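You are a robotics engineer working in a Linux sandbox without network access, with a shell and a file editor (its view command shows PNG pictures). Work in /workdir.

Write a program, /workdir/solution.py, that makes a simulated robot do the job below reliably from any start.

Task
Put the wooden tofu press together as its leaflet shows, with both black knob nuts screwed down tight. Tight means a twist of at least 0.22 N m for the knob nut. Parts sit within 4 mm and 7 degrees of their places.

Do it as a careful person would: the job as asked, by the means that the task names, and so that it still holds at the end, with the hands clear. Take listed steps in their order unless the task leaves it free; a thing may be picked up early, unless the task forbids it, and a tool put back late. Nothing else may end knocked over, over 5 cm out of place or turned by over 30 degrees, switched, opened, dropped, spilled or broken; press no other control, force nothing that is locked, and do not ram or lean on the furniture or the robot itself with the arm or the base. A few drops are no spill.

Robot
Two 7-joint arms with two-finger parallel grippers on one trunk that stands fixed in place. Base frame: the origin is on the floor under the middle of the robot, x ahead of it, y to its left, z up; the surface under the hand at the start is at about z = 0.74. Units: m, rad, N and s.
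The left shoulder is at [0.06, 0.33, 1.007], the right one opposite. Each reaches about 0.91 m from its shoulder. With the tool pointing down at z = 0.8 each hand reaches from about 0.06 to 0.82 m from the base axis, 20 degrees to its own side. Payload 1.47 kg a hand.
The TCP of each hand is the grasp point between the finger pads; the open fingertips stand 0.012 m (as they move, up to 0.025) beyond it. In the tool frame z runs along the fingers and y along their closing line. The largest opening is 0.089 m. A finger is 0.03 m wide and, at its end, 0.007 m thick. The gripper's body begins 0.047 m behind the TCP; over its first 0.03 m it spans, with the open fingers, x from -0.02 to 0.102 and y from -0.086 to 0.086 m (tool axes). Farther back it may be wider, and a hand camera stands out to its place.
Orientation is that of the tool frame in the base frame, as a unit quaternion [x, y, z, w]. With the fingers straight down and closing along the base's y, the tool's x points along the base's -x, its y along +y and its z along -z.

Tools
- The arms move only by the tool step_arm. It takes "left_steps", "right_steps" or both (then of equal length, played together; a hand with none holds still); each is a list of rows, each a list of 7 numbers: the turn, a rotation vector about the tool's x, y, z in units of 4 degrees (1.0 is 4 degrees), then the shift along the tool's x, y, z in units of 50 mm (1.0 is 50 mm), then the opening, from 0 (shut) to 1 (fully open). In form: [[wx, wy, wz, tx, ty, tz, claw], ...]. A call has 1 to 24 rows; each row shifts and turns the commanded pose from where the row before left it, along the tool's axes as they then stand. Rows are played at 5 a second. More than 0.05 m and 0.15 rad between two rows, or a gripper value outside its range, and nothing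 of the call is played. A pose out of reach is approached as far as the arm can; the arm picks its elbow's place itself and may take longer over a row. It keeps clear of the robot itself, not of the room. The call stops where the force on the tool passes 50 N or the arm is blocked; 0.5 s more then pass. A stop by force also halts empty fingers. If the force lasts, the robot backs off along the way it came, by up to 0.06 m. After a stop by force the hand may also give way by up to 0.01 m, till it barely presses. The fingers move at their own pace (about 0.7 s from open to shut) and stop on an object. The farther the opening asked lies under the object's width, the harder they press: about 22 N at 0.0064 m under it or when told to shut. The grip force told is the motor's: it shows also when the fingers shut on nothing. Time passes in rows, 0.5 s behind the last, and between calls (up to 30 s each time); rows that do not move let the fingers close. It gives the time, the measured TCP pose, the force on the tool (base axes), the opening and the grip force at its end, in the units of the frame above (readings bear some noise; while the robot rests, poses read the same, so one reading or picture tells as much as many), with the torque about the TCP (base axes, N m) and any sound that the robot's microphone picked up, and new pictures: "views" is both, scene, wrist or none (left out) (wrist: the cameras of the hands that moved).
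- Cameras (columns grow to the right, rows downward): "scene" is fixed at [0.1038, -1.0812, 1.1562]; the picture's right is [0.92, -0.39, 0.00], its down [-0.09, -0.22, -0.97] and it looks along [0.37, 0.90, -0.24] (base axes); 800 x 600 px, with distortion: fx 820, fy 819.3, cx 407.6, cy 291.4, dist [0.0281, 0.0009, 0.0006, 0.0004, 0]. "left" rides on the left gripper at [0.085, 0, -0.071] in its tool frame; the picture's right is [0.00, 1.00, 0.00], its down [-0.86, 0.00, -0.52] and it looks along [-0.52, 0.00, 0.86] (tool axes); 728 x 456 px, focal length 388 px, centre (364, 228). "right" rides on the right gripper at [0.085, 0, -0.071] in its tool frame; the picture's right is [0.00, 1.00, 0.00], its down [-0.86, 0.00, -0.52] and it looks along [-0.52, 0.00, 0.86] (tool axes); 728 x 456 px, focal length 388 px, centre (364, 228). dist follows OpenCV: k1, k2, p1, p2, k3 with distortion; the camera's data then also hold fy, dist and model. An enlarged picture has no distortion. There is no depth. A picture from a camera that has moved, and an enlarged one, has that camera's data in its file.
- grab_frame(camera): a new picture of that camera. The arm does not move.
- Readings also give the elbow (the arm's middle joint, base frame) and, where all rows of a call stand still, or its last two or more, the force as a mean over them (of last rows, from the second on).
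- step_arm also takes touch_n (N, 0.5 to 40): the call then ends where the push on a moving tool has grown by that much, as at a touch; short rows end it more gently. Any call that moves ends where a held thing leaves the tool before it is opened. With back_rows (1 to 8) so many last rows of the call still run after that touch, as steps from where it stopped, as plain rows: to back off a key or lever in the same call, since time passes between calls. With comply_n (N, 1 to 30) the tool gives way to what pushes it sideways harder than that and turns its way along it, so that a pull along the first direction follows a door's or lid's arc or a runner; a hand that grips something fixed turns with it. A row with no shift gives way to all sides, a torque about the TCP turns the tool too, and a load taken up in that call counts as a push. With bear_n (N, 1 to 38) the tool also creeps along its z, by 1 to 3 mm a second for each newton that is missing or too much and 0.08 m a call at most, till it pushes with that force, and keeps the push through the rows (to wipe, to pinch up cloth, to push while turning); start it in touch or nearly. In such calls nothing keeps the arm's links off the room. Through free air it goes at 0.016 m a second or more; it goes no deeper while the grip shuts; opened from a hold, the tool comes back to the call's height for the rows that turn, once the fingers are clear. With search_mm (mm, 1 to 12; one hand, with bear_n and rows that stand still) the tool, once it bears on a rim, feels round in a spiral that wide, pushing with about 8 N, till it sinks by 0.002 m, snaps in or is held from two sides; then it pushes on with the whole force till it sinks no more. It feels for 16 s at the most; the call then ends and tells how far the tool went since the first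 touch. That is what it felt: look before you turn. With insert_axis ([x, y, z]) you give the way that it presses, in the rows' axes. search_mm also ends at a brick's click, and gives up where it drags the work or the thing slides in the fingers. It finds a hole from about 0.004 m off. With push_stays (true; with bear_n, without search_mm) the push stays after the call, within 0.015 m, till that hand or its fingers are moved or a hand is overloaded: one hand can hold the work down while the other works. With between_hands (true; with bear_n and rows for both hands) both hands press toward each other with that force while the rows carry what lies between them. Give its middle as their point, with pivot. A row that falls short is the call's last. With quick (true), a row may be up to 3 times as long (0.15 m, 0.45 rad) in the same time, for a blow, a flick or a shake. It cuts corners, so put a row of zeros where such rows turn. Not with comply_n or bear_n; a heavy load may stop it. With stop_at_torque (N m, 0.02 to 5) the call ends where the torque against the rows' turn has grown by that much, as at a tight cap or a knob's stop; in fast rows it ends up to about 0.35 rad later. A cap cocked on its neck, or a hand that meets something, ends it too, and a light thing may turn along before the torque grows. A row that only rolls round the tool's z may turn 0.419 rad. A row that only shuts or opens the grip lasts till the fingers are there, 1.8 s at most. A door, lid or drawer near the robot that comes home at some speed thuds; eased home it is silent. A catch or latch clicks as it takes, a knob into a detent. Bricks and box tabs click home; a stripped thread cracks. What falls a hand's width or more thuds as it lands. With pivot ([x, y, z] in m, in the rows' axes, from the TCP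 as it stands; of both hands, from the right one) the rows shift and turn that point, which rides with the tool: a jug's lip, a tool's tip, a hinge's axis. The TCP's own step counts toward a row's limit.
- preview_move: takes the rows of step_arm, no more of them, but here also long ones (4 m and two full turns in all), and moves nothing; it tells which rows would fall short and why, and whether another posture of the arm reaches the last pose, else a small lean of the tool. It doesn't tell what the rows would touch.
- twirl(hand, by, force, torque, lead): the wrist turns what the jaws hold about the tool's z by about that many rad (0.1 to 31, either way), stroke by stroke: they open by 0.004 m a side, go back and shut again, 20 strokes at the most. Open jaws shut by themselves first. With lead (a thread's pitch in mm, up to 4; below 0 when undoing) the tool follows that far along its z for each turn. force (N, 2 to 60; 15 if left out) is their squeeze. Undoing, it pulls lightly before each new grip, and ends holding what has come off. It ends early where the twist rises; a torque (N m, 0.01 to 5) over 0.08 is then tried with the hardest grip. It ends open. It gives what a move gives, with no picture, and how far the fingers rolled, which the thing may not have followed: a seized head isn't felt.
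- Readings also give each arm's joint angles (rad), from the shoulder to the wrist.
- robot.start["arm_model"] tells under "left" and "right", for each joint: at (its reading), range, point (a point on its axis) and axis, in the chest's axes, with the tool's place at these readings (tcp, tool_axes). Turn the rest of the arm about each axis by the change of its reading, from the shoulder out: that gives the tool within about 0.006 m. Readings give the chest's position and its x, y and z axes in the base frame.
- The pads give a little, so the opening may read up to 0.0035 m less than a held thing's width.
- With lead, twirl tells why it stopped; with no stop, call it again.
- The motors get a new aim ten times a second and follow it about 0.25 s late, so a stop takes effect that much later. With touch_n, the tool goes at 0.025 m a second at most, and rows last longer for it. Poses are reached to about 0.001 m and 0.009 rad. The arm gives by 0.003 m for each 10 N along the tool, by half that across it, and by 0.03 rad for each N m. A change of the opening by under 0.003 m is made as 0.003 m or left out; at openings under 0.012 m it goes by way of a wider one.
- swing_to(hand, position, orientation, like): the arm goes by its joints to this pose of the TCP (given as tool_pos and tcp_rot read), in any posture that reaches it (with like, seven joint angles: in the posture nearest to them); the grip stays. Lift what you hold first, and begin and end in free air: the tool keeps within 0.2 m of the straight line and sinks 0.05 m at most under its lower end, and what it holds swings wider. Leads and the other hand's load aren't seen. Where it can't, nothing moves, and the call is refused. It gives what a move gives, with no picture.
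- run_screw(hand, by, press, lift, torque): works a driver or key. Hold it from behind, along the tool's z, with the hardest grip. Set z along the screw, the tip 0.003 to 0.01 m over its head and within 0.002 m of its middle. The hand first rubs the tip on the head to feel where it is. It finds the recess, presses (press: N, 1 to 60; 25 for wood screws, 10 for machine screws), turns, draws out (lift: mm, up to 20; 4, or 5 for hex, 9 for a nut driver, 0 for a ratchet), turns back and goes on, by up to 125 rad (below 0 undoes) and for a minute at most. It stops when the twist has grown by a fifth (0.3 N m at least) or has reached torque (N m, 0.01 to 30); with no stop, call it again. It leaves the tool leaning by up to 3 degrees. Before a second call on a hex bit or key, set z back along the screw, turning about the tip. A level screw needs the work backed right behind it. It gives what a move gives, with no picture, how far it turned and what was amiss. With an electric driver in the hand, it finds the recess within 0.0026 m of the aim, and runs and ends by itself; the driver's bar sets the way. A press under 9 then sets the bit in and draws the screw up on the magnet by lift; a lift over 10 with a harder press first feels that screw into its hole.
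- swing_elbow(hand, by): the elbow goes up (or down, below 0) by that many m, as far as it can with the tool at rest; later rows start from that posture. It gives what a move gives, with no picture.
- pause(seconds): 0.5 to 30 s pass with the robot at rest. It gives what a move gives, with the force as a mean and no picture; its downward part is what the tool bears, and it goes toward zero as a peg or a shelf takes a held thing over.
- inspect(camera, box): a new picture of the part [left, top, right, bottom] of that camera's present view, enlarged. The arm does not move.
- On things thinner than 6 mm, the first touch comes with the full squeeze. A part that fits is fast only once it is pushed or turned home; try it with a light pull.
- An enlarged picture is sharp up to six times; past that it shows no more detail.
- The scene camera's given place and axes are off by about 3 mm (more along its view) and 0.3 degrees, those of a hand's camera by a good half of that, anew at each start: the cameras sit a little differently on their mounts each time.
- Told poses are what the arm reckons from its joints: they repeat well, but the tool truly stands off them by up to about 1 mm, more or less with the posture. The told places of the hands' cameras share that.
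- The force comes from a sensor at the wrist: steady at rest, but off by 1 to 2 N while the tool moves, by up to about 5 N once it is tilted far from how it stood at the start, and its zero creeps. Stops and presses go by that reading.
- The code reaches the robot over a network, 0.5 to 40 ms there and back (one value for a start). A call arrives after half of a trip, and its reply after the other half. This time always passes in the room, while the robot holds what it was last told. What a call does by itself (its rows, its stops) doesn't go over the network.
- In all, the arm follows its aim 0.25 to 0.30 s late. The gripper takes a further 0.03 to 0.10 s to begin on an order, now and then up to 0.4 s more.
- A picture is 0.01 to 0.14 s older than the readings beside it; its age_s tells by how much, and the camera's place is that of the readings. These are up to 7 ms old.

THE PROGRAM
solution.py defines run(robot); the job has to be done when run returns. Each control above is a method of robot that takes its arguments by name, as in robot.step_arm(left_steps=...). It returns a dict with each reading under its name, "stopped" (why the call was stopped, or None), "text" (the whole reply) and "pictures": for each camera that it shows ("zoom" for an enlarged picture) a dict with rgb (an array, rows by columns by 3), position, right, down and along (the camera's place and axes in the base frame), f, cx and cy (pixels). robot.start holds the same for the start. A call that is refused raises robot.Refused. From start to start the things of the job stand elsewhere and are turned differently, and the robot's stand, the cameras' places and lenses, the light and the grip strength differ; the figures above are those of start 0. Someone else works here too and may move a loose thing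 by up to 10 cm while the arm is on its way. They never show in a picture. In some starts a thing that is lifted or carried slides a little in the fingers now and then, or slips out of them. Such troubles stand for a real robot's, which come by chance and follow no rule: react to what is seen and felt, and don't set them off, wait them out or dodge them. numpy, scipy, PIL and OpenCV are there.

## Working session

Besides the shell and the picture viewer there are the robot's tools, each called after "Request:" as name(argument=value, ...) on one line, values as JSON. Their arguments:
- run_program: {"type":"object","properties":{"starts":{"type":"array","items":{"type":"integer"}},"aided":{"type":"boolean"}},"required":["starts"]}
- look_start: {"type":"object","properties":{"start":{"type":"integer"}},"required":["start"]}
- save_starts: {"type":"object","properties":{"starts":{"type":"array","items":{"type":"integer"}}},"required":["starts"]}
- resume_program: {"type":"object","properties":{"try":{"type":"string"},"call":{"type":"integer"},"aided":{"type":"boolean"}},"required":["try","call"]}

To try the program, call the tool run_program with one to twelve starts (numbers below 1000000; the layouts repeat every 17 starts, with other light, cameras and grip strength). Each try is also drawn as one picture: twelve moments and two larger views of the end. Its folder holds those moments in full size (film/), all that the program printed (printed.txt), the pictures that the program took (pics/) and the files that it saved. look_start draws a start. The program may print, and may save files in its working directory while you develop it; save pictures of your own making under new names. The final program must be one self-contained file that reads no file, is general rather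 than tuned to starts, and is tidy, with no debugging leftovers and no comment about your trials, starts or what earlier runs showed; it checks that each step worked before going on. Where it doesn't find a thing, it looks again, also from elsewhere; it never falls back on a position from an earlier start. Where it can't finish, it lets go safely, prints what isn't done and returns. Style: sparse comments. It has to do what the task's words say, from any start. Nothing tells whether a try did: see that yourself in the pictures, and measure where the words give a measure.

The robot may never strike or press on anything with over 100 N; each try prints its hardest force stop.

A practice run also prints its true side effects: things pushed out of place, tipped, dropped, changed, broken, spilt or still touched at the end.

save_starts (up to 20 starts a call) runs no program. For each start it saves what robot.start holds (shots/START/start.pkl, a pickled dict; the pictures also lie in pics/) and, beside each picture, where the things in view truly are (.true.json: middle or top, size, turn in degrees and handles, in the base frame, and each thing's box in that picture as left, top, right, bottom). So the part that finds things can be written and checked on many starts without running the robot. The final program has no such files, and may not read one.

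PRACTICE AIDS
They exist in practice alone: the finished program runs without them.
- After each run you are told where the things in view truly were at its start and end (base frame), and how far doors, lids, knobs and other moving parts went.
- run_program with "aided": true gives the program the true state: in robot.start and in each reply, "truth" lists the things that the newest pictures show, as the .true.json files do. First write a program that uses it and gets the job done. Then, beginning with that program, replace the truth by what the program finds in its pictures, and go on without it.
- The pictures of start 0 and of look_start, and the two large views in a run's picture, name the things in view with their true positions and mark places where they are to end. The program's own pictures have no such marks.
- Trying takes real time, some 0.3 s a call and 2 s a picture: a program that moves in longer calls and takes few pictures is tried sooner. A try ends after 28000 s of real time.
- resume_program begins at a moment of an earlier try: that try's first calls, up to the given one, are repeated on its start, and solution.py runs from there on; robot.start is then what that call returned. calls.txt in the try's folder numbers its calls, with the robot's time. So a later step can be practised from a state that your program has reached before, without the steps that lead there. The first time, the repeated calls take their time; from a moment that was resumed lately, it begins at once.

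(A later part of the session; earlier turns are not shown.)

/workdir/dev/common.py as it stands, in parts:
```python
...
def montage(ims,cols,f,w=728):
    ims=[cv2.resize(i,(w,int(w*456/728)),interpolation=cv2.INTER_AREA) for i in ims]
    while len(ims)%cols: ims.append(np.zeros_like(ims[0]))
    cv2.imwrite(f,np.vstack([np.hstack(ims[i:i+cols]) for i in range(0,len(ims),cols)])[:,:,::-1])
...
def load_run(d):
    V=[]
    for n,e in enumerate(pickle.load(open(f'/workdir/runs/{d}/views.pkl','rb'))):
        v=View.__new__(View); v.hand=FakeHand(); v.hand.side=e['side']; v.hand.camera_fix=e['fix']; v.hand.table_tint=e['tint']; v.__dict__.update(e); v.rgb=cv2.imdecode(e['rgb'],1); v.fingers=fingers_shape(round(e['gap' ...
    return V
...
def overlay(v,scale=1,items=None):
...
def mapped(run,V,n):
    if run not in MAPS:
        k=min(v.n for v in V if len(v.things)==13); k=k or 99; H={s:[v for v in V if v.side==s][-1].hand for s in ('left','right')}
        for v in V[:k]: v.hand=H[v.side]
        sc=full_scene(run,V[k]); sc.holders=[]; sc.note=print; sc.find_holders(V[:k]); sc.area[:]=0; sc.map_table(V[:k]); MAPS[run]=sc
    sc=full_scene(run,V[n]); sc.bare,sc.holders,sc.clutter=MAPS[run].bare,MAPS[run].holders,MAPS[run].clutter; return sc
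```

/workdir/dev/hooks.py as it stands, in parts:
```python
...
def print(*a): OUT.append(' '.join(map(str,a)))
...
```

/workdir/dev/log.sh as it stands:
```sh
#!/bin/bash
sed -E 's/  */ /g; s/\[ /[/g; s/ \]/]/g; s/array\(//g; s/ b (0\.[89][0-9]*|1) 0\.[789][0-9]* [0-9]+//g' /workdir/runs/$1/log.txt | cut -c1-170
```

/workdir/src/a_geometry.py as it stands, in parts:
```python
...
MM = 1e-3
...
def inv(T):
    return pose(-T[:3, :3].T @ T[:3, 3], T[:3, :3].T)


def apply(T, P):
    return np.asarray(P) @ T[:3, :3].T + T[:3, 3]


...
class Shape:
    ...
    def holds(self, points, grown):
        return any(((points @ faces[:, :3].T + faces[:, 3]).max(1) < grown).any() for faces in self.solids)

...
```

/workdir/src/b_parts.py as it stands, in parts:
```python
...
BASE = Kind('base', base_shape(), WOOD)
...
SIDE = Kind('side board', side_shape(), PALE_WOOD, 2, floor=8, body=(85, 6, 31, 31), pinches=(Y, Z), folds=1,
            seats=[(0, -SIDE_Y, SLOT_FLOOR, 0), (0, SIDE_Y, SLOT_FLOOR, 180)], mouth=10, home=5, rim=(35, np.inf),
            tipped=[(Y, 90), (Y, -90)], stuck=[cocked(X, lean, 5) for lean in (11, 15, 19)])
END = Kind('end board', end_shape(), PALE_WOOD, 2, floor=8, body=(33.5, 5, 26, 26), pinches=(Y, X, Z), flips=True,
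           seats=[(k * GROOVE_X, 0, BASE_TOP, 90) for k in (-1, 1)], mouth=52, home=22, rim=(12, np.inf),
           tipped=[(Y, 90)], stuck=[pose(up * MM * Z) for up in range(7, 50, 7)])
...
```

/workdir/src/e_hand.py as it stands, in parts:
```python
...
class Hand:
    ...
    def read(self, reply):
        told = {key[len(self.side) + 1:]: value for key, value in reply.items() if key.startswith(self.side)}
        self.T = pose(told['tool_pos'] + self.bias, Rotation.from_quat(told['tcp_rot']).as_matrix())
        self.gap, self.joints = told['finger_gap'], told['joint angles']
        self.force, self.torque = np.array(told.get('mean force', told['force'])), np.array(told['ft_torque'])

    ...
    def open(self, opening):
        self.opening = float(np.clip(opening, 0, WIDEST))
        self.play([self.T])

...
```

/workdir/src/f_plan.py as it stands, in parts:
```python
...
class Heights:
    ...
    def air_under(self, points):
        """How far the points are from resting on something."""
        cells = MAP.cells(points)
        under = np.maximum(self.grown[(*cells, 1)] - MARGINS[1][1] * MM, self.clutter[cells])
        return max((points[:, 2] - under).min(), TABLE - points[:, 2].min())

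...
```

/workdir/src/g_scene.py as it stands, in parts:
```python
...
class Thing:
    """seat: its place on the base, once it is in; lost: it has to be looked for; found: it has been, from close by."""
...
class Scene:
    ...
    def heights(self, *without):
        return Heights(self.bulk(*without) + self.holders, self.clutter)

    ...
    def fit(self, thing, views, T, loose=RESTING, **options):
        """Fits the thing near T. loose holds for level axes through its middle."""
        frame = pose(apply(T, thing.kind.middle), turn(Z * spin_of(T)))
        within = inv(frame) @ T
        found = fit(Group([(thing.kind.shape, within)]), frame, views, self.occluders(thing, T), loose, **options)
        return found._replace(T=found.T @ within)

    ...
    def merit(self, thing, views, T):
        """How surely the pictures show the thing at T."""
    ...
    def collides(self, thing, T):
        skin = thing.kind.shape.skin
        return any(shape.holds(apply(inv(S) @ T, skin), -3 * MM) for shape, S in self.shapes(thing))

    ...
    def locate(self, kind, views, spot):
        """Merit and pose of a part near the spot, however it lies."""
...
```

```bash
cd /workdir; cat dev/loc.py; cat dev/common.py; cat dev/hooks.py; cat dev/res.sh; cat /tmp/d.py /tmp/e.py
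```

```text
exec(open('/workdir/dev/common.py').read())
# usage: loc.py RUN kind:first-last[:o]...
run=sys.argv[1]; V=load_run(run); ims=[]
for a in sys.argv[2:]:
    k,r=a.split(':')[:2]; kind=[x for x in STEPS if k in x.name][0]; i,j=map(int,r.split('-')); views=V[i:j+1]; sc=mapped(run,V,j); t0=time.time()
    if a.endswith(':o'):
        if a.count(':')>2 or len(sc.of(kind))==kind.count: sc.things=[t for t in sc.things if t.kind is not kind or t.seat is not None]
        print(a,[(round(float(s),2),(p*1e3).round().tolist()) for s,p in sc.spots(kind,views)],round(time.time()-t0)); continue
    v=views[0]; spot=apply(v.camera,.24*unit(np.array([0,-.15,1])))
    m,T=sc.locate(kind,views,spot); print(a,round(m,2),(apply(T,kind.middle)*1e3).round(1),T[2,:3].round(2),round(time.time()-t0))
    ims.append(overlay(views[0],items=[(kind.shape,T)]))
if ims: montage(ims,3,'/workdir/dev/m.png',600)
import glob, pickle, json, sys, time
exec(''.join(open(f).read() for f in sorted(glob.glob('/workdir/src/*.py'))))
np.set_printoptions(precision=2,suppress=True,linewidth=220)
class FakeHand:
    def __init__(s): s.gap=0.0887; s.camera_fix=np.eye(4)
def draw(view,shape,T,others=(),im=None,col=(255,0,0)):
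    im=view.rgb.copy() if im is None else im
    p,_=visible_edges(view,shape,T,others)
    for u in view.project(apply(T,p))[0]: cv2.circle(im,(int(u[0]*16),int(u[1]*16)),16,col,-1,cv2.LINE_AA,4)
    return im
def montage(ims,cols,f,w=728):
    ims=[cv2.resize(i,(w,int(w*456/728)),interpolation=cv2.INTER_AREA) for i in ims]
    while len(ims)%cols: ims.append(np.zeros_like(ims[0]))
    cv2.imwrite(f,np.vstack([np.hstack(ims[i:i+cols]) for i in range(0,len(ims),cols)])[:,:,::-1])
def six_of(T): return np.r_[T[:3,3]*1e3,turn_vector(T[:3,:3])/DEG]
def load_views(f):
    H={'left':FakeHand(),'right':FakeHand()}; V=[]
    for name,side,d,gap,q in pickle.load(open(f,'rb')):
        v=View.__new__(View); v.hand=H[side]; v.hand.side=side; v.__dict__.update(d); v.fingers=fingers_shape(round(gap,3)); v.blurs={}; v.name=name; V.append(v)
    return H,V
KINDS={k.name:k for k in (BASE,)+STEPS}
def load_run(d):
    V=[]
    for n,e in enumerate(pickle.load(open(f'/workdir/runs/{d}/views.pkl','rb'))):
        v=View.__new__(View); v.hand=FakeHand(); v.hand.side=e['side']; v.hand.camera_fix=e['fix']; v.hand.table_tint=e['tint']; v.__dict__.update(e); v.rgb=cv2.imdecode(e['rgb'],1); v.fingers=fingers_shape(round(e['gap'],3)); v.blurs={}; v.n=n; V.append(v)
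    return V
def scene_of(v):
    sc=Scene()
    for name,T,seat in v.things:
        t=Thing(KINDS[name],T); t.seat=seat; sc.things.append(t)
    if sc.things: sc.base=sc.of(BASE)[0]
    return sc
def overlay(v,scale=1,items=None):
    im=cv2.resize(v.rgb,None,fx=scale,fy=scale,interpolation=cv2.INTER_CUBIC)
    items=items if items is not None else [(KINDS[n].shape,T) for n,T,_ in v.things]
    for i,(sh,T) in enumerate(items):
        p,_=visible_edges(v,sh,T,[o for j,o in enumerate(items) if j!=i])
        for u in (v.project(apply(T,p))[0]+.5)*scale-.5: cv2.circle(im,(int(u[0]*16),int(u[1]*16)),16,[(255,0,0),(0,255,0),(0,128,255),(255,0,255)][i%4],-1,cv2.LINE_AA,4)
    cv2.putText(im,f'v{v.n} {v.hand.side}',(5,20),0,.7,(255,255,0),2)
    return im

def full_scene(run,v):
    sc=scene_of(v); S=pickle.load(open(f'/workdir/runs/{run}/snaps.pkl','rb')); s=S[min(S)]
    sc.leaflet=[(LEAFLET_BULK,T) for T in s['leaflet']]; sc.holders=[(HOLDERS[k].shape,T) for k,T in s['holders']]
    sc.area,sc.clutter=(np.unpackbits(s[k])[:MAP.size[0]*MAP.size[1]].reshape(MAP.size) for k in ('area','clutter'))
    return sc

MAPS={}
def mapped(run,V,n):
    if run not in MAPS:
        k=min(v.n for v in V if len(v.things)==13); k=k or 99; H={s:[v for v in V if v.side==s][-1].hand for s in ('left','right')}
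        for v in V[:k]: v.hand=H[v.side]
        sc=full_scene(run,V[k]); sc.holders=[]; sc.note=print; sc.find_holders(V[:k]); sc.area[:]=0; sc.map_table(V[:k]); MAPS[run]=sc
    sc=full_scene(run,V[n]); sc.bare,sc.holders,sc.clutter=MAPS[run].bare,MAPS[run].holders,MAPS[run].clutter; return sc


# dev hooks
import sys, pickle, traceback
np.set_printoptions(precision=2,suppress=True,linewidth=200)
LOG=[]; VIEWS=[]; NOW=[0]
def six_of(T): return np.r_[T[:3,3]*1e3,turn_vector(T[:3,:3])/DEG]
_look=Hand.look
def look(self):
    v=_look(self); v.n=len(VIEWS); VIEWS.append(dict(side=self.side,rgb=v.rgb,f=v.f,centre=v.centre,tool=v.tool,gap=self.gap,fix=self.camera_fix,tint=self.table_tint,things=[(t.kind.name,t.T,t.seat) for t in JOB.scene.things],load=self.load and (self.load.kind.name,self.grip.T))); return v
Hand.look=look
_read=Hand.read; ELBOW=[9]
def read(self,r):
    _read(self,r); self.text=r.get('text',''); self.F=r[self.side+'_finger_force']; e=r[self.side+'_elbow'][2]
    if e<ELBOW[0]-.02: ELBOW[0]=e; print('   elbow',self.side,e,r['time_s']) if e<1.1 else 0
Hand.read=read
_play=Hand.play
def play(self,poses,**o):
    r=_play(self,poses,**o)
    if r and 'as much as was asked' not in r and 'stop_at_torque' not in o: print('   STOP',self.side,r[:200],self.joints)
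    return r
Hand.play=play
_fol=Hand.follow
def follow(self,way,*a,**o):
    try: _fol(self,way,*a,**o)
    except Lost: raise
    except Trouble as t:
        print('   FAIL',self.side,six_of(self.T)[:3].round(),'goal',six_of(way[-1])[:3].round(),np.round(np.array(apart(self.T,way[-1]))*(1e3,57)),np.round(self.joints,2),'reach',round(norm(self.wrist(way[-1])[0]),3),[l for l in self.text.splitlines() if 'row' in l]); raise
Hand.follow=follow
_ref=Scene.refined
def refined(self,thing,views,T):
    r=_ref(self,thing,views,T)
    if len(views)==1: print(f'   refined v{views[0].n}',thing.kind.name,round(r[0],2),six_of(inv(T)@r[1])[[0,1,5]])
    return r
Scene.refined=refined
def truth_of(job): return ''
def note(self,what,*a):
    if what=='held':
        h,fs,g,H=a; up=np.sign((h.T@H)[2,2]); print(f'   v{len(VIEWS)-1}',' '.join(f'{f.score:.2f}' for f in fs[:3]+[g]),(six_of(inv(H)@g.T)[[0,1,2,4]]*(1,1,up,1)).round(1))
    elif what=='located': print(f'   located v{len(VIEWS)-1}',a[0].name,f'{a[1]:.2f}',a[2] is not None and ((apply(a[2],a[0].middle)*1e3).round(),a[2][2,:3].round(2)))
    elif what in('base','miss','holders','stood'): OUT[-1]+=f' {what[0]} '+' '.join(f'{x:.2g}' if x<9 else f'{x:.0f}' for x in a)
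    elif what=='plan':
        thing,k,p=a
        if p: self.nominal=p.grip.T
        print('PLAN',thing.kind.name,thing.middle*1e3,k,p and f"{p.hand.side} cost {p.cost:.1f} tilt {np.arccos(min(1,-(p.start@p.grip.T)[2,2]))/DEG:.0f} lean {p.lean/DEG:.0f} tip {apply(p.grip.T,finger_tip(p.grip.width)*Z)*1e3}")
    elif what=='side': OUT[-1]+=f' side {a[0].score:.2f} {six_of(inv(a[1])@a[0].T)[:3].round(1)}'
    elif what=='gripped':
        OUT[-1]+=f' gap {a[0].gap} F{a[0].F}'
    elif what in('mouth','down'): OUT[-1]+=f' {what} {a[0]:.1f}'+'!'*(len(a)>1 and bool(a[1]))
    elif what=='seated':
        t,f,P=a; off=inv(P)@f.T; ok=f.score>.7 and apart(P,f.T)[1]<.04
        if not ok or t.kind not in (SIDE,END) or not hasattr(t,'told'): t.told=1; print(f'   IN {t.kind.name[:4]}{t.seat} v{len(VIEWS)-1} {f.score:.2f} n{f.seen}',((apply(off,t.kind.middle)-t.kind.middle)*1e3).round(1),(turn_vector(off[:3,:3])/DEG).round(1))
    elif what=='nut': print(f'   nut v{len(VIEWS)-1} {a[0].score:.2f}',six_of(inv(a[1])@a[0].T)[[0,1,2,5]].round(1),f'z{a[0].T[2,3]*1e3-740:.1f} t{a[2]/2/np.pi:.1f}')
    elif what=='stroke': OUT[-1]+=f' | {a[0]:.2f} {"slip" if a[1] else ""} '+' '.join(f'{t*100:.0f}' for t in a[2].log[0])+f' g{a[2].log[1]*1e3:.1f}'
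    else: print('  ',what,*[np.round(x,3 if what in('nut','creep','stroke','closed','open') else 1).tolist() if isinstance(x,(float,np.ndarray)) else x for x in a])
Job.note=note; Scene.note=note
_init=Job.__init__
def init(self,robot):
    global JOB
    JOB=self; _init(self,robot)
Job.__init__=init
_run=run
_print=print; OUT=['']
def print(*a): OUT.append(' '.join(map(str,a)))
class Counter:
    def __init__(s,robot): s.r=robot; s.n=RESUME[1] if RESUME else 0
    def __getattr__(s,k):
        a=getattr(s.r,k)
        if not callable(a) or isinstance(a,type): return a
        def f(**kw):
            s.n+=1; r=a(**kw)
            if k=='grab_frame': TRUTH[0]=r.get('truth')
            side=kw.get('hand') or next((x[:-6] for x in kw if x.endswith('_steps')),None)
            if side: JOINTS.append(f"{s.n} {k} {side} {np.array(r[side+'_tool_pos']).round(2)} {np.round(r[side+'_joint angles'],2)}")
            return r
        return f
RESUME=None; SNAPS={}; JOINTS=[]
def snap(job):
    sc=job.scene; n=job.hands[0].robot.n
    if any(h.load for h in job.hands): return
    SNAPS[n]=dict(things=[(t.kind.name,t.T,t.seat,t.tight) for t in sc.things],leaflet=[T for _,T in sc.leaflet],holders=[([k.shape for k in HOLDERS].index(sh),T) for sh,T in sc.holders],area=np.packbits(sc.area),bare=np.packbits(sc.bare),clutter=np.packbits(sc.clutter),hands=[{k:getattr(h,k) for k in ('camera_fix','bias','table_tint','opening','parked')} for h in job.hands])
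    print(f'@{n}')
def snapped(f):
    def g(self,*a):
        snap(self); return f(self,*a)
    return g
Job.install=snapped(Job.install); Job.tighten=snapped(Job.tighten)
_survey=Job.survey
def survey(self):
    if not RESUME: return _survey(self)
    s=pickle.load(open(f'/workdir/runs/{RESUME[0]}/snaps.pkl','rb'))[RESUME[1]]; sc=self.scene
    kinds={k.name:k for k in (BASE,)+STEPS}
    for name,T,seat,tight in s['things']:
        t=Thing(kinds[name],T); t.seat=seat; t.tight=tight; sc.things.append(t)
    sc.base=sc.of(BASE)[0]; sc.leaflet=[(LEAFLET_BULK,T) for T in s['leaflet']]; sc.holders=[(HOLDERS[k].shape,T) for k,T in s['holders']]; self.surveyed=True; sc.bare=np.unpackbits(s.get('bare',s['area']))[:MAP.size[0]*MAP.size[1]].reshape(MAP.size); sc.area=np.unpackbits(s['area'])[:MAP.size[0]*MAP.size[1]].reshape(MAP.size); sc.clutter=np.unpackbits(s['clutter'])[:MAP.size[0]*MAP.size[1]].reshape(MAP.size)
    for h,d in zip(self.hands,s['hands']): h.__dict__.update(d); h.rest()
Job.survey=survey
DROPS={}; CUR=[None]; TIP=[0]
_play2=Hand.play
def play2(self,poses,**o):
    if self.load and CUR[0] is not None:
        for k,(A,B) in enumerate(zip([self.T,*poses],poses)):
            CUR[0]-=norm(A[:3,3]-B[:3,3])
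            if CUR[0]<0:
                CUR[0]=None; _play2(self,poses[:k+1],**o); TIP[0] and _play2(self,between(self.T,shifted(swung(self.T,self.T[:3,3],(self.T@inv(self.grip.T))[:3,0]*TIP[0]*DEG),.02*Z))); t=self.unload(); t.lost=True; self.open(self.grip.gap)
                raise Lost(f'INJECTED {t.kind.name} at {(t.middle*1e3).round()}')
    return _play2(self,poses,**o)
Hand.play=play2
_take=Job.take
def take(self,thing,plan):
    d=DROPS.get(thing.kind.name); CUR[0]=d.pop(0) if d and not thing.found and not hasattr(thing,'tried') else None; thing.tried=1
    CUR[0],TIP[0]=CUR[0] if isinstance(CUR[0],tuple) else (CUR[0],0)
    return _take(self,thing,plan)
Job.take=take
def run(robot):
    try: _run(Counter(robot))
    except Exception: print('Trace',traceback.format_exc().splitlines()[-1][:100]); sys.exc_info()[0] is Trouble or print(traceback.format_exc()[-500:])
    open('log.txt','w').write('\n'.join(OUT)+'\n'); _print('\n'.join(l.split(' b 0')[0][:90] for l in OUT if l.startswith(('Troub','Trace','Not','The')))[-600:])
    pickle.dump(SNAPS,open('snaps.pkl','wb')); open('joints.txt','w').write('\n'.join(JOINTS)+'\n')
    pickle.dump(HELD,open('held.pkl','wb'))
    for v in VIEWS: v['rgb']=cv2.imencode('.png',v['rgb'])[1]
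    pickle.dump(VIEWS,open('views.pkl','wb'))
HELD=[]; TRUTH=[None]
_hp=Job.held_pose
def held_pose(self,hand,views):
    if not HELD or HELD[-1]['n']!=len(VIEWS)-2 or len(views)<3 or views[-1].hand is not hand or HELD[-1]['kind']!=hand.load.kind.name:
        shapes={id(k.shape):k.name for k in KINDS_ALL}
        HELD.append(dict(n=len(VIEWS)-1,kind=hand.load.kind.name,grip=hand.grip.T,width=hand.grip.width,T=hand.T,gap=hand.gap,truth=TRUTH[0],views=[dict(rgb=cv2.imencode('.png',v.rgb)[1],f=v.f,centre=v.centre,tool=v.tool,fix=v.hand.camera_fix,gap=hand.gap,own=v.hand is hand,members=v.hand is not hand and [(shapes.get(id(s)),T) for s,T in v.fingers.members]) for v in views]))
    return _hp(self,hand,views)
Job.held_pose=held_pose
KINDS_ALL=(BASE,)+STEPS
#!/bin/bash
cd /workdir; r=$1; n=$2; shift 2; echo "RESUME=('$r',$n)" > /tmp/res.py; dev/build.sh /tmp/res.py "$@"
_run3=run
def run(robot):
    g=np.random.default_rng(int(abs(robot.start['left_tool_pos'][0]*1e4+robot.start['right_tool_pos'][1]*1e7)))
    parts=[k.name for k in STEPS for _ in range(k.count)]
    for k in STEPS: DROPS[k.name]=[None]*k.count
    for i in g.choice(len(parts),3,replace=False):
        DROPS[parts[i]][i-parts.index(parts[i])]=(float(g.uniform(.03,.42)),int(g.choice([0,0,-15,15])))
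    _run3(robot)
Job.tighten=lambda s,n: None
ATTEMPTS=16
```

```bash
cd /workdir; cat src/b_parts.py; dev/log.sh 065_start73 | sed -n '/@479/,/@666/p' | grep -v '^ v[0-9]\|elbow'
```

```text
# The parts: origin in the middle of the underside, x along the part, z up.
BASE_TOP, SLOT_FLOOR, POCKET_FLOOR, ROD_TOP = 23, 13, 19, 143
SLOT_Y, SIDE_Y, GROOVE_X, ROD_X = 36, 36.4, 65, 105
BAR_TOP, RACK_TOP, THREAD_PITCH = 122, 22, 1.25
LEAFLET_LEAN = 31 * DEG


def base_shape():
    s = Shape(3)
    s.box(125, 60, 0, SLOT_FLOOR)
    s.box(56, 26, 0, POCKET_FLOOR)
    s.loop(rect(125, 60, BASE_TOP))
    s.loop(rect(57, 27, BASE_TOP))
    s.posts(125, 60, 2, BASE_TOP)
    for k in (-1, 1):
        s.box(19.75, 60, 0, BASE_TOP, x=k * 105.25)
        s.box(125, 8, 0, BASE_TOP, y=k * 52)
        s.box(34, 28, 0, BASE_TOP, x=k * 91)
        s.box(57, 0.5, 0, BASE_TOP, y=k * 27.5)
        s.loop(rect(85.5, 8, BASE_TOP, y=k * (SLOT_Y + 0.1)))
        s.tube(4, BASE_TOP, ROD_TOP - 2, x=k * ROD_X)
        s.ring(3, ROD_TOP, x=k * ROD_X, n=16)
        s.solid(circle(4, ROD_TOP - 2, x=k * ROD_X), circle(3, ROD_TOP, x=k * ROD_X))
    return s


def drain_shape():
    s = Shape(2.5)
    s.box(55.5, 25.5, 0, 13)
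    s.loop(rect(55.5, 25.5, 1))
    s.posts(55.5, 25.5, 2, 17)
    for i in range(-3, 4):
        s.box(5, 25.5, 13, 18, x=i * 16.7)
        s.loop(rect(4.6, 25.5, 18, x=i * 16.7))
    return s


def side_shape():
    """The grooves are in the face toward +y."""
    s = Shape(2.5)
    s.box(85, 4, 0, 62, y=-2)
    s.box(58.5, 6, 0, 62)
    s.line((-85, -6, 62), (85, -6, 62))
    s.line((-58, 6, 62), (58, 6, 62))
    s.loop(rect(85, 6, 1.5))
    s.posts(85, 6, 2, 62)
    for k in (-1, 1):
        s.box(6.75, 6, 0, 62, x=k * 78.25)
        s.line((k * 85, -6, 62), (k * 85, 6, 62))
        s.line((k * 72, 6, 62), (k * 85, 6, 62))
        s.line((k * 59, 2, 62), (k * 71, 2, 62))
        for x, top in ((59.5, 58), (70.5, 72)):
            s.line((k * x, 6, 2), (k * x, 6, 59))
            s.line((k * top, 2, 62), (k * top, 6, 62))
        for x, z in itertools.product(range(-40, 41, 20), (29.3, 43.4)):
            s.loop(circle(2.1, 0, n=6)[:, [0, 2, 1]] + (x, k * 6, z))
    return s


def end_shape():
    s = Shape()
    s.solid(rect(32.3, 3.8, 0), rect(33.5, 5, 1.5), rect(33.5, 5, 50.5), rect(32.3, 3.8, 52))
    for z, shoulder in ((0, 1.5), (52, 50.5)):
        s.loop(rect(32.3, 3.8, z))
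        s.loop(rect(33.5, 5, shoulder))
    s.posts(33.5, 5, 2, 50)
    return s


def lid_shape():
    s = Shape()
    s.box(58.5, 28.5, 0, 10)
    s.box(23.7, 10.7, 10, 39.6)
    s.tube(5, 40, 50)
    s.solid(circle(5, 50), circle(3, 54))
    s.loop(rect(58.5, 28.5, 10))
    s.loop(rect(58.5, 28.5, 1.2))
    s.loop(rect(23.7, 10.7, 39.6))
    s.posts(23.7, 10.7, 11, 39)
    s.posts(58.5, 28.5, 2, 10)
    s.ring(3, 54, n=12)
    return s


def block_shape():
    s = Shape(1.5)
    s.tube(19, 0, 26)
    for z, lip in ((0.6, 0), (25.4, 26)):
        s.ring(19, z, n=60)
        s.ring(7.1, lip)
        s.ring(5.6, abs(lip - 1.5))
    return s


def sleeve_shape():
    s = Shape()
    s.tube(10, 0, 81)
    for z, lip in ((0.6, 0), (80.4, 81)):
        s.ring(10, z, n=40)
        s.ring(5.4, lip)
        s.skin = np.vstack([s.skin, circle(7.7, lip, n=12) * MM])
    return s


def bar_shape():
    s = Shape(3)
    s.box(122, 15, 0, 18)
    s.posts(121.8, 14.8, 1, 17)
    for z in (0.2, 17.8):
        s.loop(rect(121.8, 14.8, z))
    for z, k in itertools.product((0, 18), (-1, 1)):
        s.ring(5, z, x=k * ROD_X, n=20)
    return s


def nut_shape():
    """A knob with six lobes on a boss. It is held best across x or y, just beside its lobes."""
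    s = Shape(1.5)
    s.solid(circle(15.4, 6.3), circle(15.4, 17), circle(14.5, 18))
    for angle in (15, 75, 135):
        s.solid(np.vstack([rect(16.7, 2, 6.3), rect(16.7, 2, 17)]) @ turn(Z * angle * DEG).T)
    s.tube(11, 0, 6.3)
    for r, z, n in ((15.3, 18, 72), (16.25, 17, 72), (16.25, 6.3, 72), (4.2, 18, 24), (4.2, 0, 24)):
        s.ring(r, z, n=n, lobes=0.047)
    return s


def leaflet_shape():
    """The sheet's lower outline and its brown picture. Origin in the middle of the lower edge; it leans toward +y."""
    s = Shape(3)
    lean = turn(X * (np.pi / 2 - LEAFLET_LEAN)).T
    s.loop(rect(70.5, 33, 0, x=127.5, y=46) @ lean)
    for k in (-1, 1):
        s.line(k * 213 * X, k * 110 * X)
        s.line(k * 213 * X, (k * 213, 100, 0) @ lean)
    return s


def leaflet_bulk():
    s = Shape()
    for y in range(0, 170, 10):
        s.corners.append(rect(215, 5, (y + 10) / np.tan(LEAFLET_LEAN), y=y + 5) * MM)
    return s


def rack_shape():
    s = Shape(3)
    s.box(90, 68, 0, 8)
    for y, half in ((-62, 6), (-24, 16), (24, 16), (62, 6)):
        s.box(90, half, 0, RACK_TOP, y=y)
        s.loop(rect(90, half, RACK_TOP, y=y))
    return s


def slot_shape():
    """What the drying rack hides of a board that stands in it."""
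    s = Shape(grain=50)
    s.box(95, 30, 0, 15)
    return s


def stand_shape():
    s = Shape()
    s.box(60, 28, 0, 10)
    s.loop(rect(60, 28, 10))
    for k in (-1, 1):
        s.tube(4, 10, 30, x=k * 32)
    return s


def finger_tip(gap):
    return np.interp(gap, (0, 0.018, 0.036, 0.053, 0.07, 0.089), (0.0248, 0.025, 0.0242, 0.022, 0.0183, 0.012))


@lru_cache(None)
def fingers_shape(gap):
    s = Shape(grain=50)
    half, tip = gap / 2 / MM, finger_tip(gap) / MM
    for k in (-1, 1):
        s.box(15, 3.5, tip - 40, tip, y=k * (half + 3.5))
        s.box(15, 7, tip - 70, tip - 9, y=k * (half + 7))
    return s


@lru_cache(None)
def hand_shape(width, gap):
    """All that a hand takes up while its fingers go between gap and width."""
    s = Shape(grain=3)
    inner, outer, tip = width / 2 / MM + 3, gap / 2 / MM, finger_tip(width) / MM
    for k, (thick, z0, z1) in itertools.product((-1, 1), ((7, tip - 9, tip), (13, -12, tip - 9), (17, -30, -12))):
        s.box(15, (outer + thick - inner) / 2, z0, z1, y=k * (outer + thick + inner) / 2)
    s.grain = 6 * MM
    knuckle = 60 + 0.6 * outer
    for k in (-1, 1):
        s.solid(rect(9, 7, -28, y=k * (outer + 10)), rect(9, 15, -55, y=k * (knuckle - 15)),
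                rect(9, 15, -85, y=k * (knuckle - 15)))
    s.solid(rect(24, 50, -47), rect(24, 50, -70), rect(38, 50, -100))
    s.box(12, 17, -113, -76, x=-45)
    s.box(18, 19, -98, -61, x=91)
    s.box(25, 10, -120, -90, x=55)
    s.grain = 20 * MM
    s.solid(circle(52, -100, n=12), circle(62, -300, n=12))
    return s


def about(axis, degrees, middle=0.0):
    """A turn of a part about the point so many mm above its origin."""
    return swung(np.eye(4), middle * MM * Z, axis * degrees * DEG)


def cocked(axis, degrees, edge, up=0.0):
    """A part turned about the edge that lies so many mm from its origin, and raised."""
    return shifted(swung(np.eye(4), np.cross(axis, Z) * edge * MM, axis * degrees * DEG), up * MM * Z)


class Kind:
    """What is known of a part.

    floor: how high above the table it is laid out; body: half sizes and middle height of the box that the fingers
    take; pinches: the axes that they may close along; twins: poses that look and fit the same; seats: its places on
    the base; mouth: how far above its seat it first meets the press; home: how far above its seat it is safely in;
    rim: a touch farther than this from its middle means that it has landed on the rim there; tipped: turns in which
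    it is let go between two grips, either to stand on end or to fall upright; stuck: other poses that it may have at
    its seat.
    """

    def __init__(self, name, shape, colour, count=1, floor=0, body=(0, 0, 0, 0), pinches=(Y,), folds=2, flips=False,
                 seats=(), mouth=0, home=0, rim=(np.inf, np.inf), tipped=(), stuck=()):
        self.name, self.shape, self.colour, self.count, self.floor = name, shape, colour, count, floor * MM
        self.half, self.middle, self.pinches = np.array(body[:3]) * MM, body[3] * MM * Z, pinches
        self.folds, self.round = folds, folds > 6
        self.mouth, self.home, self.rim = mouth * MM, home * MM, np.r_[rim, np.inf] * MM
        self.twins = [about(Z, 360 * k / folds) @ about(X, flip, body[3])
                      for k in range(folds) for flip in ((0, 180) if flips else (0,))]
        self.seats = [flat_pose(x * MM, y * MM, yaw * DEG, z * MM) for x, y, z, yaw in seats]
        self.tipped, self.stuck = [about(axis, angle) for axis, angle in tipped], stuck
        self.lookalikes = [about(axis, 180, body[3]) for axis in (0 * X, X, Y, Z)[:1 if flips else 4 // min(folds, 2)]]


WOOD, DARK_WOOD, PALE_WOOD = (0.42, -0.01, -0.1), (0.33, -0.05, -0.42), (0.33, 0.04, 0.12)
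WHITE, BLACK, GREEN = (0.02, 0, 0.25), (-0.03, -0.01, -0.5), (-0.17, 0.18, -0.3)
BASE = Kind('base', base_shape(), WOOD)
DRAIN = Kind('drain board', drain_shape(), DARK_WOOD, body=(55.5, 25.5, 9, 9), pinches=(Y, Z),
             seats=[(0, 0, POCKET_FLOOR, 0)], mouth=4, home=2.5, rim=(28, 14), tipped=[(Y, 90), (X, 55)])
SIDE = Kind('side board', side_shape(), PALE_WOOD, 2, floor=8, body=(85, 6, 31, 31), pinches=(Y, Z), folds=1,
            seats=[(0, -SIDE_Y, SLOT_FLOOR, 0), (0, SIDE_Y, SLOT_FLOOR, 180)], mouth=10, home=5, rim=(35, np.inf),
            tipped=[(Y, 90), (Y, -90)], stuck=[cocked(X, lean, 5) for lean in (11, 15, 19)])
END = Kind('end board', end_shape(), PALE_WOOD, 2, floor=8, body=(33.5, 5, 26, 26), pinches=(Y, X, Z), flips=True,
           seats=[(k * GROOVE_X, 0, BASE_TOP, 90) for k in (-1, 1)], mouth=52, home=22, rim=(12, np.inf),
           tipped=[(Y, 90)], stuck=[pose(up * MM * Z) for up in range(7, 50, 7)])
LID = Kind('lid', lid_shape(), WOOD, body=(24, 11, 15, 25), pinches=(Y, X), seats=[(0, 0, 37, 0)], mouth=38,
           home=9, rim=(30, 15), tipped=[(X, 25), (X, 40)],
           stuck=[cocked(k * Y, lean, 58) for k in (-1, 1) for lean in (7, 13, 19)])
BLOCK = Kind('pressing block', block_shape(), DARK_WOOD, body=(19, 19, 13, 13), folds=24, flips=True,
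             seats=[(0, 0, 77, 0)], mouth=14, home=4)
SLEEVE = Kind('sleeve', sleeve_shape(), WHITE, 2, floor=10, body=(10, 10, 40.5, 40.5), folds=24, flips=True,
              seats=[(k * ROD_X, 0, BASE_TOP, 0) for k in (-1, 1)], mouth=120, home=30)
BAR = Kind('cross bar', bar_shape(), DARK_WOOD, body=(122, 15, 9, 9), pinches=(Y, Z), flips=True,
           seats=[(0, 0, 104, 0)], mouth=39, home=27, tipped=[(X, 40), (X, 50)],
           stuck=[cocked(k * Y, lean, ROD_X, up) for k in (-1, 1) for lean, up in
                  ((2, 0), (4.5, 0), (4.5, 7), (4.5, 14), (4.5, 21), (10, 0))])
NUT = Kind('knob nut', nut_shape(), BLACK, 2, body=(16.4, 16.4, 6, 12), pinches=(Y, X), folds=6,
           seats=[(k * ROD_X, 0, 130, 0) for k in (-1, 1)], mouth=13, home=3.3, tipped=[(Y, 90), (Y, 25)],
           stuck=[flat_pose(0, 0, angle * DEG, z * MM) for angle in (0, 20, 40) for z in (0, -6)])
LEAFLET = Kind('leaflet', leaflet_shape(), None, folds=1)
HOLDERS = Kind('drying rack', rack_shape(), GREEN), Kind('peg stand', stand_shape(), GREEN)
LEAFLET_BULK, SLOT = leaflet_bulk(), slot_shape()
STEPS = (DRAIN, SIDE, END, LID, BLOCK, SLEEVE, BAR, NUT)

@479
PLAN side board [623.22 301.47 775.43] aside None
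 drag left [627.6, 303.2, 812.3] 15.0 [4.3, -24.6, 0.0]
Trouble: the side board lay where neither hand could take it
 refined v69 knob nut 0.73 [0.03 -0.46 -0.24]
 doubt knob nut 0.7 h 0.58 h 0.83
 spots side board (0.65, 621.0, 303.0, 793.0) (0.61, 631.0, 270.0, 844.0) (0.61, 597.0, 338.0, 838.0) (0.4, 628.0, 280.0, 760.0) (0.4, 628.0, 277.0, 760.0)
 located v73 side board 1.02 ([623., 301., 775.]), [0. , -0.84, 0.55]))
@550
PLAN side board [623. 301.44 775.06] aside None
 drag left [627.4, 303.1, 811.9] 15.0 [4.3, -24.6, 0.0]
Trouble: the side board lay where neither hand could take it h 0.64 h 0.85
 spots side board (0.66, 628.0, 303.0, 791.0) (0.54, 644.0, 327.0, 844.0) (0.53, 634.0, 265.0, 843.0) (0.4, 628.0, 277.0, 760.0) (0.4, 627.0, 277.0, 760.0)
 located v81 side board 0.53 ([624., 303., 783.]), [0.09, -0.71, -0.7]))
 located v83 side board 0.57 ([628., 301., 791.]), [0. , -0.59, -0.81]))
@633
PLAN side board [693.94 339.81 779.] 0 left cost 0.7 tilt 10 lean 0 tip [-14. 0. 38.]
 refined v84 side board 0.97 [-4.03 2.28 -0.34] gap 0.012 F22.7 side 0.79 [3. -3.5 -0.5]
 IN side0 v88 0.92 n137 [-0.6 -0.2 0.9] [-0.3 0.7 -0.1]
@666
```

```bash
cd /workdir; ls -la runs/065_start73/ | head -20; ls runs/065_start73/pics | wc -l; cat dev/show.py
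```

```text
total 81260
drwxr-xr-x   4 agent agent     4096 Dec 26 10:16 .
drwxr-xr-x 132 agent agent     4096 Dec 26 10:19 ..
-rw-r--r--   1 agent agent    28180 Jan  1  1970 calls.txt
drwxr-xr-x   2 agent agent     4096 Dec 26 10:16 film
-rw-r--r--   1 agent agent  1463324 Jan  1  1970 film.png
-rw-r--r--   1 agent agent  3417008 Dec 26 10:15 held.pkl
-rw-r--r--   1 agent agent    74680 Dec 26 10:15 joints.txt
-rw-r--r--   1 agent agent     9363 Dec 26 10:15 log.txt
drwxr-xr-x   2 agent agent    20480 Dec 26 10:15 pics
-rw-r--r--   1 agent agent      601 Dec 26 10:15 printed.txt
-rw-r--r--   1 agent agent  2639228 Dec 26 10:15 snaps.pkl
-rw-r--r--   1 agent agent   116929 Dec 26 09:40 solution.py
-rw-r--r--   1 agent agent 75403820 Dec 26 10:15 views.pkl
382
exec(open('/workdir/dev/common.py').read())
V=load_run(sys.argv[1]); ims=[overlay(V[int(n.rstrip('r'))],items=[] if n.endswith('r') else None) for n in sys.argv[2:]]
montage(ims,2 if len(ims)<=4 else 3,'/workdir/dev/m.png',728 if len(ims)<=4 else 600)
```

```bash
cd /workdir; cat > /tmp/q.py <<'E'
exec(open('/workdir/dev/common.py').read())
run='065_start73'; V=load_run(run)
for i,j in ((71,73),(79,81),(94,96)):
    views=V[i:j+1]; sc=mapped(run,V,j); kind=SIDE
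    spot=np.array([.624,.302,.78])
    m,T=sc.locate(kind,views,spot); th=Thing(kind,None)
    print(i,j,round(m,2),(apply(T,kind.middle)*1e3).round(1),T[2,:3].round(2),'air',sc.heights().air_under(apply(T,kind.shape.skin))*1e3,'merit',sc.merit(th,views,T))
    if i==71: T0=T
    f=sc.fit(th,views,T0,[0.006]*3+[0.2]*3,reaches=(5,2.5,1.2,.8)); print('   from T0',f.score,(apply(f.T,kind.middle)*1e3).round(1),f.T[2,:3].round(2),'collides',sc.collides(th,f.T),[(t.kind.name,(t.middle*1e3).round().tolist(),t.T[2,:3].round(2).tolist()) for t in sc.things if t.kind in(END,BASE)], sc.merit(th,views,f.T))
    print([ (t.kind.name) for t in sc.things if t.kind.shape.holds(apply(inv(t.T)@f.T,kind.shape.skin),-3*MM)])
montage([overlay(V[n]) for n in (73,81,96,80)],2,'/workdir/dev/m.png')
E
python3 /tmp/q.py
```

```text
holders 0.7245918568160656
holders 0.897734532548658
71 73 1.02 [623.  301.4 775. ] [ 0.   -0.84  0.55] air -12.721387903177227 merit 0.9162673603152894
   from T0 0.888895406412468 [623.  301.4 774.9] [ 0.   -0.84  0.55] collides False [('base', [631.0, 91.0, 740.0], [0.0, 0.0, 1.0]), ('end board', [597.0, 393.0, 776.0], [-0.02, 0.14, 0.99]), ('end board', [587.0, 292.0, 776.0], [0.03, -0.14, 0.99])] 0.9077944900604585
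[]
79 81 0.69 [625.4 301.4 775. ] [-0.   -0.71 -0.7 ] air -9.000000000000007 merit 0.5855220757568843
   from T0 0.8990476856085106 [622.8 301.5 775.3] [ 0.   -0.84  0.55] collides True [('base', [631.0, 91.0, 740.0], [0.0, 0.0, 1.0]), ('end board', [597.0, 393.0, 776.0], [-0.02, 0.14, 0.99]), ('end board', [587.0, 292.0, 776.0], [0.03, -0.14, 0.99])] 0.9158084975307954
['end board']
94 96 0.42 [612.9 301.6 789.9] [ 0.02 -0.69 -0.72] air -16.049780869645037 merit 0.3218829672882462
   from T0 0.8757634579084035 [622.7 301.5 775.4] [ 0.   -0.84  0.55] collides True [('base', [631.0, 91.0, 740.0], [0.0, 0.0, 1.0]), ('end board', [597.0, 393.0, 776.0], [-0.02, 0.14, 0.99]), ('end board', [587.0, 292.0, 776.0], [0.03, -0.14, 0.99])] 0.899899230734305
['end board']
```

View /workdir/dev/m.png

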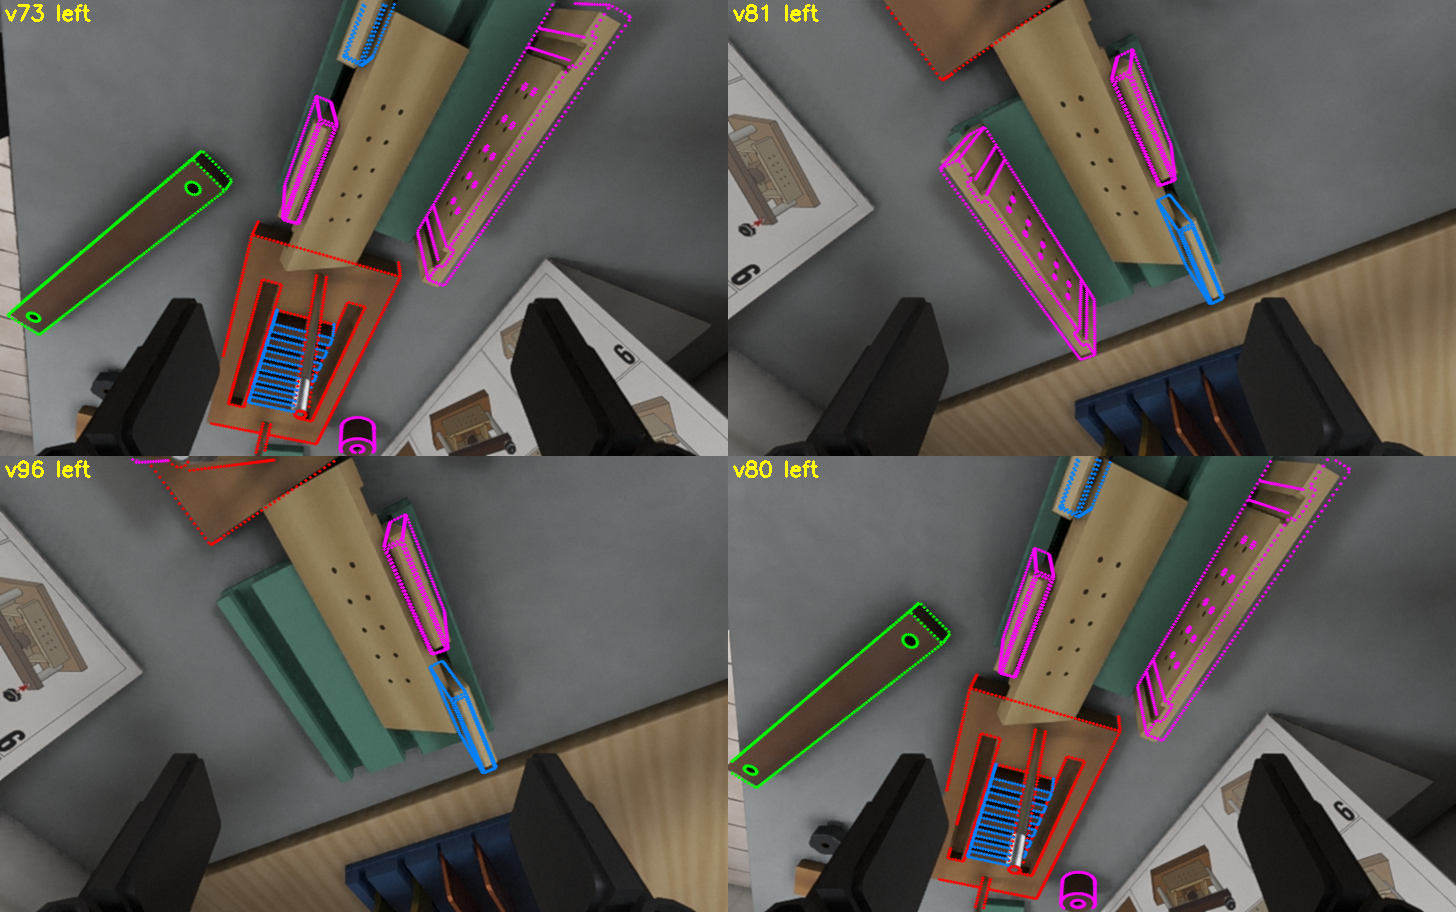

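```bash
cd /workdir; grep -n "def holds" -A14 src/a_geometry.py; grep -n "def solid" -A28 src/a_geometry.py; grep -n "collides" src/*.py; cat /tmp/sub.py; cat dev/locall.py; cat /tmp/cmp.py; ls /tmp/*.pkl
```

```text
189:    def holds(self, points, grown):
190-        return any(((points @ faces[:, :3].T + faces[:, 3]).max(1) < grown).any() for faces in self.solids)
191-
192-    def hides(self, eye, points, grown):
193-        """Which of the points the solids, grown by so much, hide from eye."""
194-        hidden = np.zeros(len(points), bool)
195-        rays = points - eye
196-        for faces in self.solids:
197-            outside = faces[:, :3] @ eye + faces[:, 3] - grown
198-            rate = rays @ faces[:, :3].T
199-            rate[np.abs(rate) < 1e-9] = 1e-9
200-            at = -outside / rate
201-            hidden |= np.where(rate < 0, at, 0).max(1) < np.minimum(np.where(rate > 0, at, 1).min(1), 1)
202-        return hidden
203-
137:    def solid(self, *corners):
138-        corners = np.vstack(corners) * MM
139-        hull = ConvexHull(corners)
140-        self.solids.append(np.unique(hull.equations.round(7), axis=0))
141-        self.corners.append(corners)
142-        skin = []
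143-        for a, b, c in corners[hull.simplices]:
144-            n = int(max(norm(b - a), norm(c - a), norm(c - b)) / (0.75 * self.grain)) + 1
145-            i, j = np.nonzero(np.add.outer(np.arange(n + 1), np.arange(n + 1)) <= n)
146-            skin.append(a + np.outer(i / n, b - a) + np.outer(j / n, c - a))
147-        skin = np.vstack([corners, *skin])
148-        self.skin = np.vstack([self.skin, skin[np.unique((skin / self.grain).round(), axis=0, return_index=True)[1]]])
149-
150-    def box(self, hx, hy, z0, z1, x=0, y=0):
151-        self.solid(rect(hx, hy, z0, x, y), rect(hx, hy, z1, x, y))
152-
153-    def tube(self, r, z0, z1, x=0, y=0):
154-        self.solid(circle(r, z0, x, y), circle(r, z1, x, y))
155-        self.tubes.append(np.array([r, z0, z1, x, y]) * MM)
156-
157-    def line(self, a, b):
158-        a, b = np.array(a, float), np.array(b, float)
159-        n = max(1, round(norm(b - a) / self.pitch))
160-        self.points = np.vstack([self.points, (a + np.outer((np.arange(n) + 0.5) / n, b - a)) * MM])
161-        self.tangents = np.vstack([self.tangents, np.tile(unit(b - a), (n, 1))])
162-
163-    def loop(self, corners):
164-        for a, b in zip(corners, np.roll(corners, -1, 0)):
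165-            self.line(a, b)
src/g_scene.py:221:    def collides(self, thing, T):
src/g_scene.py:285:            possible = not self.collides(thing, T) or self.seat_of(kind, T) in self.free_seats(kind)
src/h_job.py:100:            if len(scene.of(kind)) == kind.count or scene.collides(thing, T):
def sub(f,a,b,n=1):
    s=open(f).read(); assert s.count(a)>=1,(f,a); assert n!=1 or s.count(a)==1,(f,a,s.count(a)); open(f,'w').write(s.replace(a,b))
J='src/h_job.py'; H='src/e_hand.py'; P='src/f_plan.py'; S='src/g_scene.py'; B='src/b_parts.py'; W='src/g_wrench.py'; D='src/d_find.py'; F='src/c_fit.py'; A='src/a_geometry.py'; K='dev/hooks.py'
exec(open('/workdir/dev/common.py').read())
import re, multiprocessing as mp
cv2.setNumThreads(1)
Scene.note=lambda *a:None
def cases(run,lo,hi):
    out=[]; prev=None
    for l in open(f'/workdir/runs/{run}/log.txt'):
        m=re.match(r'\s+located v(\d+) ([a-z ]+) (\d\.\d+)',l)
        if m:
            n=int(m[1]); five=prev==n-2; prev=n
            if lo<=float(m[3])<=hi: out.append((run,m[2],n-(4 if five else 2),n,float(m[3])))
    return out
def work(cs):
    run=cs[0][0]; V=load_run(run); res=[]
    for _,k,i,j,old in cs:
        kind=KINDS[k]; views=V[i:j+1]; sc=full_scene(run,V[j]); S=pickle.load(open(f'/workdir/runs/{run}/snaps.pkl','rb')); s=S[min(S)]
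        sc.bare=np.unpackbits(s.get('bare',s['area']))[:MAP.size[0]*MAP.size[1]].reshape(MAP.size)
        v=views[-1] if j-i==4 else views[0]; c=[apply(v.camera,d*unit(np.array([0,-.15,1]))) for d in (.24,.3)]
        w=views[-2]; e=w.camera[:3,3]; r=w.camera[:3,:3]@unit(np.array([0,-.15,1])); spot=min(c,key=lambda p:norm(np.cross(p-e,r)))
        t0=time.time(); m,T=sc.locate(kind,views,spot)
        res.append(((run,k,i,j),old,m,T,time.time()-t0))
    return res
if __name__=='__main__':
    runs=[r.split('/')[-1] for p in sys.argv[2:] for r in sorted(glob.glob('/workdir/runs/'+p))]
    cs=[cases(r,.3,.85)[:6] for r in runs]; cs=[c for c in cs if c]
    with mp.Pool(min(8,mp.cpu_count())) as p: R=sum(p.map(work,cs,1),[])
    pickle.dump(R,open(sys.argv[1],'wb')); print(len(R),'cases; mean s',np.mean([r[4] for r in R]))
exec(open('/workdir/dev/common.py').read())
A,B=(pickle.load(open(f,'rb')) for f in sys.argv[1:3])
for a,b in zip(A,B):
    k=KINDS[a[0][1]]
    if abs(a[2]-b[2])>.015: print(*a[0],f'{a[1]:.2f} {a[2]:.2f} -> {b[2]:.2f}',*[x for T in (a[3],b[3]) if T is not None for x in ((apply(T,k.middle)*1e3).round(),T[2,:3].round(1))])
/tmp/l0.pkl
/tmp/l1.pkl
/tmp/l2.pkl
```

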